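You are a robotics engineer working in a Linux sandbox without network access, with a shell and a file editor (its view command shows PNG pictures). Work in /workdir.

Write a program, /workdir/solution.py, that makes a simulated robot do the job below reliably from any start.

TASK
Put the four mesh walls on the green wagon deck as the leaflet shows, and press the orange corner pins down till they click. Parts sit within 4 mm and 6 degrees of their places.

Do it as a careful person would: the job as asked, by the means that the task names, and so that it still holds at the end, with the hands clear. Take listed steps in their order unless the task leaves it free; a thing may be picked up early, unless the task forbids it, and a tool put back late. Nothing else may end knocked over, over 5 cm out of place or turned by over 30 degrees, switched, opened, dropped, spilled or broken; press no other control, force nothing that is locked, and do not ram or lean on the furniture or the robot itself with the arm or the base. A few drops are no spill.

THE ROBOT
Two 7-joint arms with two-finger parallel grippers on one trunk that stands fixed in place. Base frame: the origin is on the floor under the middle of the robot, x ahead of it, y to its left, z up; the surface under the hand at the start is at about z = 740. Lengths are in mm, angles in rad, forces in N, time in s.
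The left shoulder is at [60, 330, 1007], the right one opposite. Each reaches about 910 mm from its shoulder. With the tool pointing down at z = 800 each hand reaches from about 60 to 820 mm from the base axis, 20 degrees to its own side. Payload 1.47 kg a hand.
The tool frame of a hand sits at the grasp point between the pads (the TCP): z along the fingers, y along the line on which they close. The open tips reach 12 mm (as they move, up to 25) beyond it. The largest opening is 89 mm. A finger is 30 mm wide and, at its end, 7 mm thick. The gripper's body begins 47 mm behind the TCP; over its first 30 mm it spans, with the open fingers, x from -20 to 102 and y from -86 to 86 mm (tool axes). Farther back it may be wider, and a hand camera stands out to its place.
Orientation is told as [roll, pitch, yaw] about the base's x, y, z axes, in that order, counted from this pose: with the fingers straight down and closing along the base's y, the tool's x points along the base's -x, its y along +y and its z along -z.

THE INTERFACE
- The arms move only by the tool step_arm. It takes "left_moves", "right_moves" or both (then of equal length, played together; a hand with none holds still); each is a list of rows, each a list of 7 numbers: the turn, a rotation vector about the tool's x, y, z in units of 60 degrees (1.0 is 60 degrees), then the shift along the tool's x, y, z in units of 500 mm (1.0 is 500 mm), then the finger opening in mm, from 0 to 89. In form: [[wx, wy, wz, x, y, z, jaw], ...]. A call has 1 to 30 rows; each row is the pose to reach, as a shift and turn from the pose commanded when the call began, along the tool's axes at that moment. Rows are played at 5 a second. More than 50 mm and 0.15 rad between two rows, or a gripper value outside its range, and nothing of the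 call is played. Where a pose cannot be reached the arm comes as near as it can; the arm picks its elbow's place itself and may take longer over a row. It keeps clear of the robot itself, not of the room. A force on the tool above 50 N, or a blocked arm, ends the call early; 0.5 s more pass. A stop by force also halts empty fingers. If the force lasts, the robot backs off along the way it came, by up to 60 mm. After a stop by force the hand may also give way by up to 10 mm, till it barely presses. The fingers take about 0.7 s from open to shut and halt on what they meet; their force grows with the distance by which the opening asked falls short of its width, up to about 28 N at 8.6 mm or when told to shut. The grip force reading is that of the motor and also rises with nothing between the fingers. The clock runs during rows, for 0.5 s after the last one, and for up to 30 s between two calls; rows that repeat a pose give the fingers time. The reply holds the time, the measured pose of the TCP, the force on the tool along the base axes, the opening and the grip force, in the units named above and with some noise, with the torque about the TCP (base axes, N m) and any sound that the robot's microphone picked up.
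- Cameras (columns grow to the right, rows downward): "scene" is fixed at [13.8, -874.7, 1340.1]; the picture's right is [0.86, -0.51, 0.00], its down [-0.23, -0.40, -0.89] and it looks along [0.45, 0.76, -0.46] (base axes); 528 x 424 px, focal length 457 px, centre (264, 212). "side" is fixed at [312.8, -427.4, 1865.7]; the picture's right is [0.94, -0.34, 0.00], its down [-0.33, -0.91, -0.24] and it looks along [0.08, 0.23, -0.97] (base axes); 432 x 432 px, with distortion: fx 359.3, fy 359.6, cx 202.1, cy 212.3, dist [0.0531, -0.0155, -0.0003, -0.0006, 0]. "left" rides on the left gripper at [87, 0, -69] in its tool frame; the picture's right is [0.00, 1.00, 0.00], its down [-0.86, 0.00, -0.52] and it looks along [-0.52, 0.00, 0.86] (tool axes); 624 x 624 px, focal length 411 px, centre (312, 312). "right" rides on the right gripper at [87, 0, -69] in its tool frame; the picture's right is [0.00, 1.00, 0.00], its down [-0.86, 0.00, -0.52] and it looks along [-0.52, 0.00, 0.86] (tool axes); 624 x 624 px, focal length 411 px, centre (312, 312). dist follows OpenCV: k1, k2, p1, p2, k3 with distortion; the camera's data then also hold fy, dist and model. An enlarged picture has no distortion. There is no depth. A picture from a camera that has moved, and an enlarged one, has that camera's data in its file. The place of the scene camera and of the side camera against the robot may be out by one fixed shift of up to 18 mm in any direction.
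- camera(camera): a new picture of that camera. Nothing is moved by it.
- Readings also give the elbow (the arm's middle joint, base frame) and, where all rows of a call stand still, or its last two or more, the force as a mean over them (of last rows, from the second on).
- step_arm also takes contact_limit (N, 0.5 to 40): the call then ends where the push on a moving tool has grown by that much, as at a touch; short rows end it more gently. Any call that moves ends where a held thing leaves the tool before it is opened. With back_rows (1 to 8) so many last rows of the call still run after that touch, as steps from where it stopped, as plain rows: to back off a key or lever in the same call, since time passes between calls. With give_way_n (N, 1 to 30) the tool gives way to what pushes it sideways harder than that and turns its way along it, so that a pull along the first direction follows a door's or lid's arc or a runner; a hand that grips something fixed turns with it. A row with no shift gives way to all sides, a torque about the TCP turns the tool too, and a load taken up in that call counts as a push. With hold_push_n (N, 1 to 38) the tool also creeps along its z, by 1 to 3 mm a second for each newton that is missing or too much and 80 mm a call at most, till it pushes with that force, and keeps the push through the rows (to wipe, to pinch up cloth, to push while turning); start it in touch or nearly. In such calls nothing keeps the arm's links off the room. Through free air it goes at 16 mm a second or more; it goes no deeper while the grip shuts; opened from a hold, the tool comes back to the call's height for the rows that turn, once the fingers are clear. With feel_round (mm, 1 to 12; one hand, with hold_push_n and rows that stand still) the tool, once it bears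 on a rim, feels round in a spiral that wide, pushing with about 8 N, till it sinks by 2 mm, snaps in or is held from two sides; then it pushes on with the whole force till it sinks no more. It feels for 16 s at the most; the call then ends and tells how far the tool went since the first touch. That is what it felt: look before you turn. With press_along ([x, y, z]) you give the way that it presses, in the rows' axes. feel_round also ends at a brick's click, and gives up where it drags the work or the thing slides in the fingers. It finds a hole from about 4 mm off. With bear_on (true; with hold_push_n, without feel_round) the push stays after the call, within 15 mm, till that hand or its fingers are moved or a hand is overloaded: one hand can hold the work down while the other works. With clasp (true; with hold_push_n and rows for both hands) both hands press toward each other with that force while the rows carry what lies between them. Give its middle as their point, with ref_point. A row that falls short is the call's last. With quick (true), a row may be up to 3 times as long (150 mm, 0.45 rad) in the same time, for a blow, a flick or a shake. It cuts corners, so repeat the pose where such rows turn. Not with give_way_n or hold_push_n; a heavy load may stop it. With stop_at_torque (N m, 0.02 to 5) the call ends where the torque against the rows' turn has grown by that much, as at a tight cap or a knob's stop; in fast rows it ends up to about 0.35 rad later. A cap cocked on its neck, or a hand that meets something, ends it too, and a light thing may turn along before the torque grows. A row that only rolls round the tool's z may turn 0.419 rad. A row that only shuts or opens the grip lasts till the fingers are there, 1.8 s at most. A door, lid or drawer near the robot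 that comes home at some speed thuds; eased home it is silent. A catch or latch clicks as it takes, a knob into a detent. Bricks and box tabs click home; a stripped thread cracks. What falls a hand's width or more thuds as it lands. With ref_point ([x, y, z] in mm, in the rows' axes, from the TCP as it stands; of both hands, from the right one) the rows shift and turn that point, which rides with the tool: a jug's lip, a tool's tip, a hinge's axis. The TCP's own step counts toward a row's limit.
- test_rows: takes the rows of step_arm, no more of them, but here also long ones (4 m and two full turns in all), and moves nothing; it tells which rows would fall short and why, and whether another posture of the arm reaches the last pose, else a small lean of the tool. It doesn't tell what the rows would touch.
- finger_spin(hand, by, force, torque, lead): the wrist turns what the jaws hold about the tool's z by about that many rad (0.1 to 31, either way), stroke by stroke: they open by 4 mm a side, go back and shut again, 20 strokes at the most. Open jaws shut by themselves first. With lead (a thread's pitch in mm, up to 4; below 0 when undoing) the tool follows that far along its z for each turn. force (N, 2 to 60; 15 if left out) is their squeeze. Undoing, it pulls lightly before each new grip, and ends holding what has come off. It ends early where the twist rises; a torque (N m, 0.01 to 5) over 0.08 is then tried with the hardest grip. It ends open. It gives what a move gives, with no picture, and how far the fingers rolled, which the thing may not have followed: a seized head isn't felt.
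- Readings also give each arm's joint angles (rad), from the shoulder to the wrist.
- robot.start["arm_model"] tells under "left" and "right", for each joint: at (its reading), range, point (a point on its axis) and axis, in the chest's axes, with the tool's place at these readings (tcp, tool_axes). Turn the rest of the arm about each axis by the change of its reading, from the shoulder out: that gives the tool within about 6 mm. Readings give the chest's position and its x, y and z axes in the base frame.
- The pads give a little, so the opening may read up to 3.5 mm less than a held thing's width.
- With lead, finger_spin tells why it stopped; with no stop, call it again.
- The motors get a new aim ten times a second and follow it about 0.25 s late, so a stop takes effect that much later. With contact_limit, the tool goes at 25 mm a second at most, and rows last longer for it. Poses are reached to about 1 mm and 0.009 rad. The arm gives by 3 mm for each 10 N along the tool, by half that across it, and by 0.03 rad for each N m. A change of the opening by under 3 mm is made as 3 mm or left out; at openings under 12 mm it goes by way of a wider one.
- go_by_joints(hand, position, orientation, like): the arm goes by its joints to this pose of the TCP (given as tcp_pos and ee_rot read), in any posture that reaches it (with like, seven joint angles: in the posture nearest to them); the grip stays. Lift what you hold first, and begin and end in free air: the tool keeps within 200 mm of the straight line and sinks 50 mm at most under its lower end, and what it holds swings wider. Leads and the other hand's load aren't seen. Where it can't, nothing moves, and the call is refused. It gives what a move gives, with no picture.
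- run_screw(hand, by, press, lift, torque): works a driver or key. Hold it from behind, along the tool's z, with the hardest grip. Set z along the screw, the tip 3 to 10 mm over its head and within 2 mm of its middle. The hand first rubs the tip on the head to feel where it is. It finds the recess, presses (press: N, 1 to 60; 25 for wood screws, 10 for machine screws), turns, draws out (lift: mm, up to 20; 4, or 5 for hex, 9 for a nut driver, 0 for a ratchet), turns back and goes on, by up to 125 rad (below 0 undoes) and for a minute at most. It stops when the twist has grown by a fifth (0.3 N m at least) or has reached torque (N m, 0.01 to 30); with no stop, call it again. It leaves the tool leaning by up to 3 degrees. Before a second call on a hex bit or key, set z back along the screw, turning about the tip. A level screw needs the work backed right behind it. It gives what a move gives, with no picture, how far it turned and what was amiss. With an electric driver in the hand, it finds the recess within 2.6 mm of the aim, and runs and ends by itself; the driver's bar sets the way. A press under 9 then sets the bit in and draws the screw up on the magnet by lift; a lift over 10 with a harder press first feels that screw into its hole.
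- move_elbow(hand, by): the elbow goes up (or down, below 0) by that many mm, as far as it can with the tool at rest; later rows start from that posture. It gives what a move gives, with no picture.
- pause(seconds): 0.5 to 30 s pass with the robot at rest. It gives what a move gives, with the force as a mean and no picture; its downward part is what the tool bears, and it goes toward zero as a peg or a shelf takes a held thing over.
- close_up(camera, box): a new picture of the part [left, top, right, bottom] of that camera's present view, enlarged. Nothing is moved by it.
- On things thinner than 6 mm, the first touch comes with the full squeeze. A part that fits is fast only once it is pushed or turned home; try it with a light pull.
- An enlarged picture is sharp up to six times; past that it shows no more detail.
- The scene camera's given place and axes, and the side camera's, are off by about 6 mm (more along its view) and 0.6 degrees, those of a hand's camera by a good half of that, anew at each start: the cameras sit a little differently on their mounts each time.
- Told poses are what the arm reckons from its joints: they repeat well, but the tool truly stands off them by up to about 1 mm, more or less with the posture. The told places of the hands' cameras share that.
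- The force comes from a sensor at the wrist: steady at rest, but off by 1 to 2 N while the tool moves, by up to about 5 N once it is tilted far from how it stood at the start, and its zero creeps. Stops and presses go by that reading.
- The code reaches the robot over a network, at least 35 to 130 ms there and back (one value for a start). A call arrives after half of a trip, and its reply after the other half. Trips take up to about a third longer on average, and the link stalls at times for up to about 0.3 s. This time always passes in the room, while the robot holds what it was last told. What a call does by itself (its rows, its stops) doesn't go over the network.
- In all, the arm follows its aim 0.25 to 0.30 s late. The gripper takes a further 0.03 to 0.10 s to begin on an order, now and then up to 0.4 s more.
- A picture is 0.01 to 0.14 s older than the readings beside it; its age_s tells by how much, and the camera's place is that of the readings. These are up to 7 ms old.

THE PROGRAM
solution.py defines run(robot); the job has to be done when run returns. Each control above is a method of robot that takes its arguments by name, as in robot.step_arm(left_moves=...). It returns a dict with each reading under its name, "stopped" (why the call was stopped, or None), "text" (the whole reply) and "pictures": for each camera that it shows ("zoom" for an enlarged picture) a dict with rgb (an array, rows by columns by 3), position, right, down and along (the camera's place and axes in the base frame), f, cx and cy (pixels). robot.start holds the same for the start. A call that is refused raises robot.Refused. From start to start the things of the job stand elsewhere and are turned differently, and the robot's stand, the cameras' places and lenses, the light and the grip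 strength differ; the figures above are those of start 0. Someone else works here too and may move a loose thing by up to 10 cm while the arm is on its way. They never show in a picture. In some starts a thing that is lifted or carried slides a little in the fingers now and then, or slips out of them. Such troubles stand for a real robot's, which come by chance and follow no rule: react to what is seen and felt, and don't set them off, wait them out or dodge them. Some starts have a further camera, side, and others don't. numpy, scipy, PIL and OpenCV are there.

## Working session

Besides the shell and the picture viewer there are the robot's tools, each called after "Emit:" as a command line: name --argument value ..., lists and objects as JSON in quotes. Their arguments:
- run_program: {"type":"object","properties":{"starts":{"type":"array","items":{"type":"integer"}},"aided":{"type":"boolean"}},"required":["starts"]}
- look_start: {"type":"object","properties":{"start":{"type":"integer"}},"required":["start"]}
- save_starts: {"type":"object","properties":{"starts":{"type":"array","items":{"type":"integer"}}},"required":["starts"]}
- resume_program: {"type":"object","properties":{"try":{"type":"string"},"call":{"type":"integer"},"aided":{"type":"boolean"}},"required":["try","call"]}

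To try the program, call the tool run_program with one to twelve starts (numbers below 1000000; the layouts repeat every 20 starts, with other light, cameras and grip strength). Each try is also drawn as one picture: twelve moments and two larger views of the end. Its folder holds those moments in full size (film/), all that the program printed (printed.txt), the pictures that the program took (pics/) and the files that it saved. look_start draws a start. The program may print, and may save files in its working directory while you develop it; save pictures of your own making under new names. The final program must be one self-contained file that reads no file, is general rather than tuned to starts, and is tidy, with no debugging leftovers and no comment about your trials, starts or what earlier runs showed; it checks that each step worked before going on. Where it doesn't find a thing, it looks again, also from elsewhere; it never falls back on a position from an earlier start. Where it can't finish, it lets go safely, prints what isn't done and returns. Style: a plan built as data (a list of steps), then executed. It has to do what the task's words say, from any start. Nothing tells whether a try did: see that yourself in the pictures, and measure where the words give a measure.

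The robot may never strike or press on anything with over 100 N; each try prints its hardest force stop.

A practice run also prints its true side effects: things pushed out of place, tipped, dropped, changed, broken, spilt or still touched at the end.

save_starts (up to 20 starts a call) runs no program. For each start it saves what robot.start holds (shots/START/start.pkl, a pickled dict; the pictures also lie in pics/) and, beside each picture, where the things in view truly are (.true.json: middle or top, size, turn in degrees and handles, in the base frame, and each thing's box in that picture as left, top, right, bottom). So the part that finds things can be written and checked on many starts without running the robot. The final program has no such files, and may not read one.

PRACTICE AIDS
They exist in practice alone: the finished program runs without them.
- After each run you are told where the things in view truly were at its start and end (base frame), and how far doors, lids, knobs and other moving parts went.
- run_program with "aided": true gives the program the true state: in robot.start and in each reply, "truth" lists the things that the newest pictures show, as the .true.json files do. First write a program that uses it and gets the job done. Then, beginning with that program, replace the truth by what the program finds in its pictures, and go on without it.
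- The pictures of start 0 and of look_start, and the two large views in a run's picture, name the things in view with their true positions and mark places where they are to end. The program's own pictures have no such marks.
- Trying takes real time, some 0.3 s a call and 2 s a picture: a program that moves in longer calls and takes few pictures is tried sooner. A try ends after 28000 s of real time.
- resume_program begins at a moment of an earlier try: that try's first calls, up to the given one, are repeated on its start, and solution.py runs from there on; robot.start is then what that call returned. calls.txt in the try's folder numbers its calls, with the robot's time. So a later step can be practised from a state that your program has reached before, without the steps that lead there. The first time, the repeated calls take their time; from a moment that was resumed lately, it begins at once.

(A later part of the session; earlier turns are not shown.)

Emit:
run_program --starts '[60,61,62,63,65,66,68,69,72,74,76,77]' --aided true

```text
start 60: the program ran to its end; ended at 169 s after 115 calls; force stops 0; side effects: none; picture: runs/019_start60/film.png
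truly, at the start (base frame, mm): short mesh end middle [419.0, 185.0, 811.0], turned 0.0 degrees; long mesh side middle [601.0, 120.0, 811.0], turned -90.0 degrees; short mesh end middle [419.0, -385.0, 811.0], turned 0.0 degrees; long mesh side middle [601.0, -320.0, 811.0], turned -90.0 degrees; corner pin middle [358.0, 265.0, 819.0], turned -90.0 degrees; corner pin middle [448.0, 265.0, 819.0], turned -90.0 degrees; corner pin middle [358.0, -465.0, 819.0], turned -90.0 degrees; corner pin middle [448.0, -465.0, 819.0], turned -90.0 degrees; wagon deck middle [424.0, -100.0, 762.0], turned -90.0 degrees; wagon bed kit board middle [453.0, -100.0, 768.0], turned -90.0 degrees
truly, at the end (base frame, mm): short mesh end middle [424.0, 100.0, 813.0], turned 0.0 degrees; long mesh side middle [601.0, 120.0, 811.0], turned -90.0 degrees; short mesh end middle [419.0, -385.0, 811.0], turned 0.0 degrees; long mesh side middle [601.0, -320.0, 811.0], turned -90.0 degrees; corner pin middle [358.0, 265.0, 819.0], turned -90.0 degrees; corner pin middle [448.0, 265.0, 819.0], turned -90.0 degrees; corner pin middle [358.0, -465.0, 819.0], turned -90.0 degrees; corner pin middle [448.0, -465.0, 819.0], turned -90.0 degrees; wagon deck middle [424.0, -100.0, 762.0], turned -90.0 degrees; wagon bed kit board middle [453.0, -100.0, 768.0], turned -90.0 degrees; wagon bed leaflet middle [918.0, -193.0, 873.0], turned -83.0 degrees
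the right short end mode 0.31 call 90 []

start 61: the program ran to its end; ended at 327 s after 218 calls; force stops 0; side effects: none; picture: runs/019_start61/film.png
truly, at the start (base frame, mm): short mesh end middle [419.0, 185.0, 811.0], turned 0.0 degrees; long mesh side middle [601.0, 120.0, 811.0], turned -90.0 degrees; short mesh end middle [419.0, -385.0, 811.0], turned 0.0 degrees; long mesh side middle [601.0, -320.0, 811.0], turned -90.0 degrees; corner pin middle [358.0, 265.0, 819.0], turned -90.0 degrees; corner pin middle [448.0, 265.0, 819.0], turned -90.0 degrees; corner pin middle [358.0, -465.0, 819.0], turned -90.0 degrees; corner pin middle [448.0, -465.0, 819.0], turned -90.0 degrees; wagon deck middle [424.0, -100.0, 762.0], turned -90.0 degrees; wagon bed kit board middle [453.0, -100.0, 768.0], turned -90.0 degrees
truly, at the end (base frame, mm): short mesh end middle [424.0, 100.0, 813.0], turned 0.0 degrees; long mesh side middle [309.0, -100.0, 813.0], turned -90.0 degrees; short mesh end middle [424.0, -300.0, 813.0], turned 0.0 degrees; long mesh side middle [562.0, -248.0, 808.0], turned -90.0 degrees; corner pin middle [358.0, 265.0, 819.0], turned -90.0 degrees; corner pin middle [448.0, 265.0, 819.0], turned -90.0 degrees; corner pin middle [358.0, -465.0, 819.0], turned -90.0 degrees; corner pin middle [448.0, -465.0, 819.0], turned -90.0 degrees; wagon bed leaflet middle [897.0, -210.0, 873.0], turned -97.0 degrees
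the far long side mode 0.79 call 194 [([562.0, -248.0, 808.0], -90.0, 19)]

start 62: the program ran to its end; ended at 403 s after 301 calls; force stops 0; side effects: none; picture: runs/019_start62/film.png
truly, at the start (base frame, mm): short mesh end middle [369.0, 285.0, 811.0], turned 0.0 degrees; long mesh side middle [551.0, 220.0, 811.0], turned -90.0 degrees; short mesh end middle [369.0, -285.0, 811.0], turned 0.0 degrees; long mesh side middle [551.0, -220.0, 811.0], turned -90.0 degrees; corner pin middle [308.0, 365.0, 819.0], turned -90.0 degrees; corner pin middle [398.0, 365.0, 819.0], turned -90.0 degrees; corner pin middle [308.0, -365.0, 819.0], turned -90.0 degrees; corner pin middle [398.0, -365.0, 819.0], turned -90.0 degrees; wagon deck middle [374.0, 0.0, 762.0], turned -90.0 degrees; wagon bed kit board middle [403.0, 0.0, 768.0], turned -90.0 degrees
truly, at the end (base frame, mm): short mesh end middle [373.0, 200.0, 813.0], turned 0.0 degrees; long mesh side middle [523.0, 220.0, 814.0], turned -90.0 degrees; short mesh end middle [375.0, -200.0, 813.0], turned 0.0 degrees; long mesh side middle [565.0, -219.0, 811.0], turned -86.0 degrees; corner pin middle [308.0, 365.0, 819.0], turned -90.0 degrees; corner pin middle [398.0, 365.0, 819.0], turned -90.0 degrees; corner pin middle [308.0, -365.0, 819.0], turned -90.0 degrees; corner pin middle [398.0, -365.0, 819.0], turned -90.0 degrees
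the far long side: it slipped out of the fingers
the far long side: the fingers met something on the way down
the far long side: the fingers met something on the way down
the far long side: the fingers met something on the way down
the far long side: the fingers met something on the way down
the far long side: the fingers met something on the way down
the far long side: the fingers met something on the way down
the far long side: the fingers met something on the way down
the near long side mode 0.29 call 277 [([523.0, 220.0, 814.0], -90.0, 32), ([565.0, -219.0, 811.0], -86.0, 6)]

start 63: the program ran to its end; ended at 281 s after 244 calls; force stops 0; side effects: none; picture: runs/019_start63/film.png
truly, at the start (base frame, mm): short mesh end middle [369.0, 235.0, 811.0], turned 0.0 degrees; long mesh side middle [551.0, 170.0, 811.0], turned -90.0 degrees; short mesh end middle [369.0, -335.0, 811.0], turned 0.0 degrees; long mesh side middle [551.0, -270.0, 811.0], turned -90.0 degrees; corner pin middle [308.0, 315.0, 819.0], turned -90.0 degrees; corner pin middle [398.0, 315.0, 819.0], turned -90.0 degrees; corner pin middle [308.0, -415.0, 819.0], turned -90.0 degrees; corner pin middle [398.0, -415.0, 819.0], turned -90.0 degrees; wagon deck middle [374.0, -50.0, 762.0], turned -90.0 degrees; wagon bed kit board middle [403.0, -50.0, 768.0], turned -90.0 degrees
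truly, at the end (base frame, mm): short mesh end middle [370.0, 131.0, 779.0], turned 0.0 degrees; long mesh side middle [551.0, 170.0, 811.0], turned -90.0 degrees; short mesh end middle [375.0, -250.0, 813.0], turned 0.0 degrees; long mesh side middle [551.0, -270.0, 811.0], turned -90.0 degrees; corner pin middle [308.0, 315.0, 819.0], turned -90.0 degrees; corner pin middle [398.0, 315.0, 819.0], turned -90.0 degrees; corner pin middle [308.0, -415.0, 819.0], turned -90.0 degrees; corner pin middle [398.0, -415.0, 819.0], turned -90.0 degrees
the left short end: it slipped out of the fingers
the left short end: it is not seen standing anywhere
the left short end: it is not seen standing anywhere
the left short end: it is not seen standing anywhere
the left short end: it is not seen standing anywhere
the left short end: it is not seen standing anywhere
the left short end: it is not seen standing anywhere
the left short end: it is not seen standing anywhere
Not done: the left short end, the near long side, the far long side, the near left pin, the far left pin, the near right pin, the far right pin.

start 65: the program ran to its end; ended at 241 s after 172 calls; force stops 0; side effects: none; picture: runs/019_start65/film.png
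truly, at the start (base frame, mm): short mesh end middle [419.0, 385.0, 811.0], turned 0.0 degrees; long mesh side middle [601.0, 320.0, 811.0], turned -90.0 degrees; short mesh end middle [419.0, -185.0, 811.0], turned 0.0 degrees; long mesh side middle [601.0, -120.0, 811.0], turned -90.0 degrees; corner pin middle [358.0, 465.0, 819.0], turned -90.0 degrees; corner pin middle [448.0, 465.0, 819.0], turned -90.0 degrees; corner pin middle [358.0, -265.0, 819.0], turned -90.0 degrees; corner pin middle [448.0, -265.0, 819.0], turned -90.0 degrees; wagon deck middle [424.0, 100.0, 762.0], turned -90.0 degrees; wagon bed kit board middle [453.0, 100.0, 768.0], turned -90.0 degrees
truly, at the end (base frame, mm): short mesh end middle [423.0, 300.0, 813.0], turned 0.0 degrees; long mesh side middle [557.0, 210.0, 809.0], turned -90.0 degrees; short mesh end middle [424.0, -100.0, 813.0], turned 0.0 degrees; long mesh side middle [601.0, -120.0, 811.0], turned -90.0 degrees; corner pin middle [358.0, 465.0, 819.0], turned -90.0 degrees; corner pin middle [448.0, 465.0, 819.0], turned -90.0 degrees; corner pin middle [358.0, -265.0, 819.0], turned -90.0 degrees; corner pin middle [448.0, -265.0, 819.0], turned -90.0 degrees; wagon bed leaflet middle [932.0, -22.0, 873.0], turned -98.0 degrees; wagon bed kit board middle [453.0, 100.0, 768.0], turned -90.0 degrees; wagon deck middle [424.0, 100.0, 762.0], turned -90.0 degrees
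the right short end: it slipped out of the fingers
the far long side mode 0.90 call 148 [([557.0, 210.0, 809.0], -90.0, 14)]

start 66: the program ran to its end; ended at 215 s after 151 calls; force stops 0; side effects: none; picture: runs/019_start66/film.png
truly, at the start (base frame, mm): short mesh end middle [369.0, 385.0, 811.0], turned 0.0 degrees; long mesh side middle [551.0, 320.0, 811.0], turned -90.0 degrees; short mesh end middle [369.0, -185.0, 811.0], turned 0.0 degrees; long mesh side middle [551.0, -120.0, 811.0], turned -90.0 degrees; corner pin middle [308.0, 465.0, 819.0], turned -90.0 degrees; corner pin middle [398.0, 465.0, 819.0], turned -90.0 degrees; corner pin middle [308.0, -265.0, 819.0], turned -90.0 degrees; corner pin middle [398.0, -265.0, 819.0], turned -90.0 degrees; wagon deck middle [374.0, 100.0, 762.0], turned -90.0 degrees; wagon bed kit board middle [403.0, 100.0, 768.0], turned -90.0 degrees
truly, at the end (base frame, mm): short mesh end middle [373.0, 300.0, 813.0], turned 0.0 degrees; long mesh side middle [521.0, 321.0, 814.0], turned -90.0 degrees; short mesh end middle [374.0, -100.0, 813.0], turned 0.0 degrees; long mesh side middle [551.0, -120.0, 811.0], turned -90.0 degrees; corner pin middle [308.0, 465.0, 819.0], turned -90.0 degrees; corner pin middle [398.0, 465.0, 819.0], turned -90.0 degrees; corner pin middle [308.0, -265.0, 819.0], turned -90.0 degrees; corner pin middle [398.0, -265.0, 819.0], turned -90.0 degrees; wagon bed leaflet middle [878.0, 96.0, 873.0], turned -76.0 degrees; wagon bed kit board middle [403.0, 100.0, 768.0], turned -90.0 degrees; wagon deck middle [374.0, 100.0, 762.0], turned -90.0 degrees
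the far long side mode 0.31 call 127 [([521.0, 321.0, 814.0], -90.0, 34)]

start 68: the program ran to its end; ended at 176 s after 117 calls; force stops 0; side effects: none; picture: runs/019_start68/film.png
truly, at the start (base frame, mm): short mesh end middle [419.0, 285.0, 811.0], turned 0.0 degrees; long mesh side middle [601.0, 220.0, 811.0], turned -90.0 degrees; short mesh end middle [419.0, -285.0, 811.0], turned 0.0 degrees; long mesh side middle [601.0, -220.0, 811.0], turned -90.0 degrees; corner pin middle [358.0, 365.0, 819.0], turned -90.0 degrees; corner pin middle [448.0, 365.0, 819.0], turned -90.0 degrees; corner pin middle [358.0, -365.0, 819.0], turned -90.0 degrees; corner pin middle [448.0, -365.0, 819.0], turned -90.0 degrees; wagon deck middle [424.0, 0.0, 762.0], turned -90.0 degrees; wagon bed kit board middle [453.0, 0.0, 768.0], turned -90.0 degrees
truly, at the end (base frame, mm): short mesh end middle [424.0, 200.0, 813.0], turned 0.0 degrees; long mesh side middle [601.0, 220.0, 811.0], turned -90.0 degrees; short mesh end middle [419.0, -300.0, 817.0], turned 0.0 degrees; long mesh side middle [601.0, -220.0, 811.0], turned -90.0 degrees; corner pin middle [358.0, 365.0, 819.0], turned -90.0 degrees; corner pin middle [448.0, 365.0, 819.0], turned -90.0 degrees; corner pin middle [358.0, -365.0, 819.0], turned -90.0 degrees; corner pin middle [448.0, -365.0, 819.0], turned -90.0 degrees; wagon deck middle [424.0, 0.0, 762.0], turned -90.0 degrees; wagon bed kit board middle [453.0, 0.0, 768.0], turned -90.0 degrees; wagon bed leaflet middle [878.0, -39.0, 873.0], turned -96.0 degrees
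the right short end mode 0.67 call 93 [([419.0, -300.0, 817.0], 0.0, 16)]

start 69: the program ran to its end; ended at 117 s after 79 calls; force stops 0; side effects: none; picture: runs/019_start69/film.png
truly, at the start (base frame, mm): short mesh end middle [369.0, 185.0, 811.0], turned 0.0 degrees; long mesh side middle [551.0, 120.0, 811.0], turned -90.0 degrees; short mesh end middle [369.0, -385.0, 811.0], turned 0.0 degrees; long mesh side middle [551.0, -320.0, 811.0], turned -90.0 degrees; corner pin middle [308.0, 265.0, 819.0], turned -90.0 degrees; corner pin middle [398.0, 265.0, 819.0], turned -90.0 degrees; corner pin middle [308.0, -465.0, 819.0], turned -90.0 degrees; corner pin middle [398.0, -465.0, 819.0], turned -90.0 degrees; wagon deck middle [374.0, -100.0, 762.0], turned -90.0 degrees; wagon bed kit board middle [403.0, -100.0, 768.0], turned -90.0 degrees
truly, at the end (base frame, mm): short mesh end middle [369.0, 185.0, 811.0], turned 0.0 degrees; long mesh side middle [551.0, 120.0, 811.0], turned -90.0 degrees; short mesh end middle [369.0, -385.0, 811.0], turned 0.0 degrees; long mesh side middle [551.0, -320.0, 811.0], turned -90.0 degrees; corner pin middle [308.0, 265.0, 819.0], turned -90.0 degrees; corner pin middle [398.0, 265.0, 819.0], turned -90.0 degrees; corner pin middle [308.0, -465.0, 819.0], turned -90.0 degrees; corner pin middle [398.0, -465.0, 819.0], turned -90.0 degrees
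the left short end mode 0.51 call 55 []

start 72: the program ran to its end; ended at 308 s after 208 calls; force stops 0; side effects: none; picture: runs/019_start72/film.png
truly, at the start (base frame, mm): short mesh end middle [369.0, 335.0, 811.0], turned 0.0 degrees; long mesh side middle [551.0, 270.0, 811.0], turned -90.0 degrees; short mesh end middle [369.0, -235.0, 811.0], turned 0.0 degrees; long mesh side middle [551.0, -170.0, 811.0], turned -90.0 degrees; corner pin middle [308.0, 415.0, 819.0], turned -90.0 degrees; corner pin middle [398.0, 415.0, 819.0], turned -90.0 degrees; corner pin middle [308.0, -315.0, 819.0], turned -90.0 degrees; corner pin middle [398.0, -315.0, 819.0], turned -90.0 degrees; wagon deck middle [374.0, 50.0, 762.0], turned -90.0 degrees; wagon bed kit board middle [403.0, 50.0, 768.0], turned -90.0 degrees
truly, at the end (base frame, mm): short mesh end middle [374.0, 250.0, 813.0], turned 0.0 degrees; long mesh side middle [489.0, 50.0, 813.0], turned -90.0 degrees; short mesh end middle [374.0, -150.0, 813.0], turned 0.0 degrees; long mesh side middle [544.0, -174.0, 820.0], turned -89.0 degrees; corner pin middle [308.0, 415.0, 819.0], turned -90.0 degrees; corner pin middle [398.0, 415.0, 819.0], turned -90.0 degrees; corner pin middle [308.0, -315.0, 819.0], turned -90.0 degrees; corner pin middle [398.0, -315.0, 819.0], turned -90.0 degrees
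the right short end: it slipped out of the fingers
the near long side mode 0.47 call 184 [([544.0, -174.0, 820.0], -89.0, 6)]

start 74: the program ran to its end; ended at 175 s after 119 calls; force stops 0; side effects: none; picture: runs/019_start74/film.png
truly, at the start (base frame, mm): short mesh end middle [469.0, 335.0, 811.0], turned 0.0 degrees; long mesh side middle [651.0, 270.0, 811.0], turned -90.0 degrees; short mesh end middle [469.0, -235.0, 811.0], turned 0.0 degrees; long mesh side middle [651.0, -170.0, 811.0], turned -90.0 degrees; corner pin middle [408.0, 415.0, 819.0], turned -90.0 degrees; corner pin middle [498.0, 415.0, 819.0], turned -90.0 degrees; corner pin middle [408.0, -315.0, 819.0], turned -90.0 degrees; corner pin middle [498.0, -315.0, 819.0], turned -90.0 degrees; wagon deck middle [474.0, 50.0, 762.0], turned -90.0 degrees; wagon bed kit board middle [503.0, 50.0, 768.0], turned -90.0 degrees
truly, at the end (base frame, mm): short mesh end middle [474.0, 250.0, 813.0], turned 0.0 degrees; long mesh side middle [651.0, 270.0, 811.0], turned -90.0 degrees; short mesh end middle [470.0, -245.0, 772.0], turned -2.0 degrees; long mesh side middle [651.0, -170.0, 811.0], turned -90.0 degrees; corner pin middle [408.0, 415.0, 819.0], turned -90.0 degrees; corner pin middle [498.0, 415.0, 819.0], turned -90.0 degrees; corner pin middle [408.0, -315.0, 819.0], turned -90.0 degrees; corner pin middle [498.0, -315.0, 819.0], turned -90.0 degrees; wagon deck middle [474.0, 50.0, 762.0], turned -90.0 degrees; wagon bed kit board middle [503.0, 50.0, 768.0], turned -90.0 degrees
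the right short end mode 0.76 call 95 [([470.0, -245.0, 772.0], -2.0, 103)]

start 76: the program ran to its end; ended at 217 s after 149 calls; force stops 0; side effects: none; picture: runs/019_start76/film.png
truly, at the start (base frame, mm): short mesh end middle [469.0, 235.0, 811.0], turned 0.0 degrees; long mesh side middle [651.0, 170.0, 811.0], turned -90.0 degrees; short mesh end middle [469.0, -335.0, 811.0], turned 0.0 degrees; long mesh side middle [651.0, -270.0, 811.0], turned -90.0 degrees; corner pin middle [408.0, 315.0, 819.0], turned -90.0 degrees; corner pin middle [498.0, 315.0, 819.0], turned -90.0 degrees; corner pin middle [408.0, -415.0, 819.0], turned -90.0 degrees; corner pin middle [498.0, -415.0, 819.0], turned -90.0 degrees; wagon deck middle [474.0, -50.0, 762.0], turned -90.0 degrees; wagon bed kit board middle [503.0, -50.0, 768.0], turned -90.0 degrees
truly, at the end (base frame, mm): short mesh end middle [474.0, 150.0, 813.0], turned 0.0 degrees; long mesh side middle [623.0, 170.0, 814.0], turned -90.0 degrees; short mesh end middle [474.0, -250.0, 813.0], turned 0.0 degrees; long mesh side middle [651.0, -270.0, 811.0], turned -90.0 degrees; corner pin middle [408.0, 315.0, 819.0], turned -90.0 degrees; corner pin middle [498.0, 315.0, 819.0], turned -90.0 degrees; corner pin middle [408.0, -415.0, 819.0], turned -90.0 degrees; corner pin middle [498.0, -415.0, 819.0], turned -90.0 degrees; wagon bed leaflet middle [960.0, -27.0, 873.0], turned -77.0 degrees; wagon bed kit board middle [503.0, -50.0, 768.0], turned -90.0 degrees; wagon deck middle [474.0, -50.0, 762.0], turned -90.0 degrees
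the near long side mode 0.03 call 125 [([623.0, 170.0, 814.0], -90.0, 32)]

start 77: the program ran to its end; ended at 273 s after 187 calls; force stops 0; side effects: none; picture: runs/019_start77/film.png
truly, at the start (base frame, mm): short mesh end middle [419.0, 335.0, 811.0], turned 0.0 degrees; long mesh side middle [601.0, 270.0, 811.0], turned -90.0 degrees; short mesh end middle [419.0, -235.0, 811.0], turned 0.0 degrees; long mesh side middle [601.0, -170.0, 811.0], turned -90.0 degrees; corner pin middle [358.0, 415.0, 819.0], turned -90.0 degrees; corner pin middle [448.0, 415.0, 819.0], turned -90.0 degrees; corner pin middle [358.0, -315.0, 819.0], turned -90.0 degrees; corner pin middle [448.0, -315.0, 819.0], turned -90.0 degrees; wagon deck middle [424.0, 50.0, 762.0], turned -90.0 degrees; wagon bed kit board middle [453.0, 50.0, 768.0], turned -90.0 degrees
truly, at the end (base frame, mm): short mesh end middle [424.0, 250.0, 813.0], turned 0.0 degrees; long mesh side middle [539.0, 50.0, 813.0], turned -90.0 degrees; short mesh end middle [425.0, -154.0, 814.0], turned 0.0 degrees; long mesh side middle [386.0, -6.0, 868.0], turned -90.0 degrees; corner pin middle [358.0, 415.0, 819.0], turned -90.0 degrees; corner pin middle [448.0, 415.0, 819.0], turned -90.0 degrees; corner pin middle [358.0, -315.0, 819.0], turned -90.0 degrees; corner pin middle [448.0, -315.0, 819.0], turned -90.0 degrees; wagon deck middle [424.0, 50.0, 762.0], turned -90.0 degrees; wagon bed kit board middle [453.0, 50.0, 768.0], turned -90.0 degrees
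the near long side mode 0.91 call 163 [([425.0, -154.0, 814.0], 0.0, 4), ([386.0, -6.0, 868.0], -90.0, 18)]
```

```bash
cd /workdir && ls && wc -l core.py devtail.py drops.py lib0.py
```

```text
aided1.py
col.py
collect_body.py
core.py
devtail.py
drops.py
dsheet.py
exp1.py
kin.py
lg.sh
lib0.py
per.py
pics
runs
sheet.py
shots
slips.py
solution.py
start0
t1.py
t2.py
t3.py
t4.py
v
  874 core.py
   58 devtail.py
   44 drops.py
   55 lib0.py
 1031 total
```

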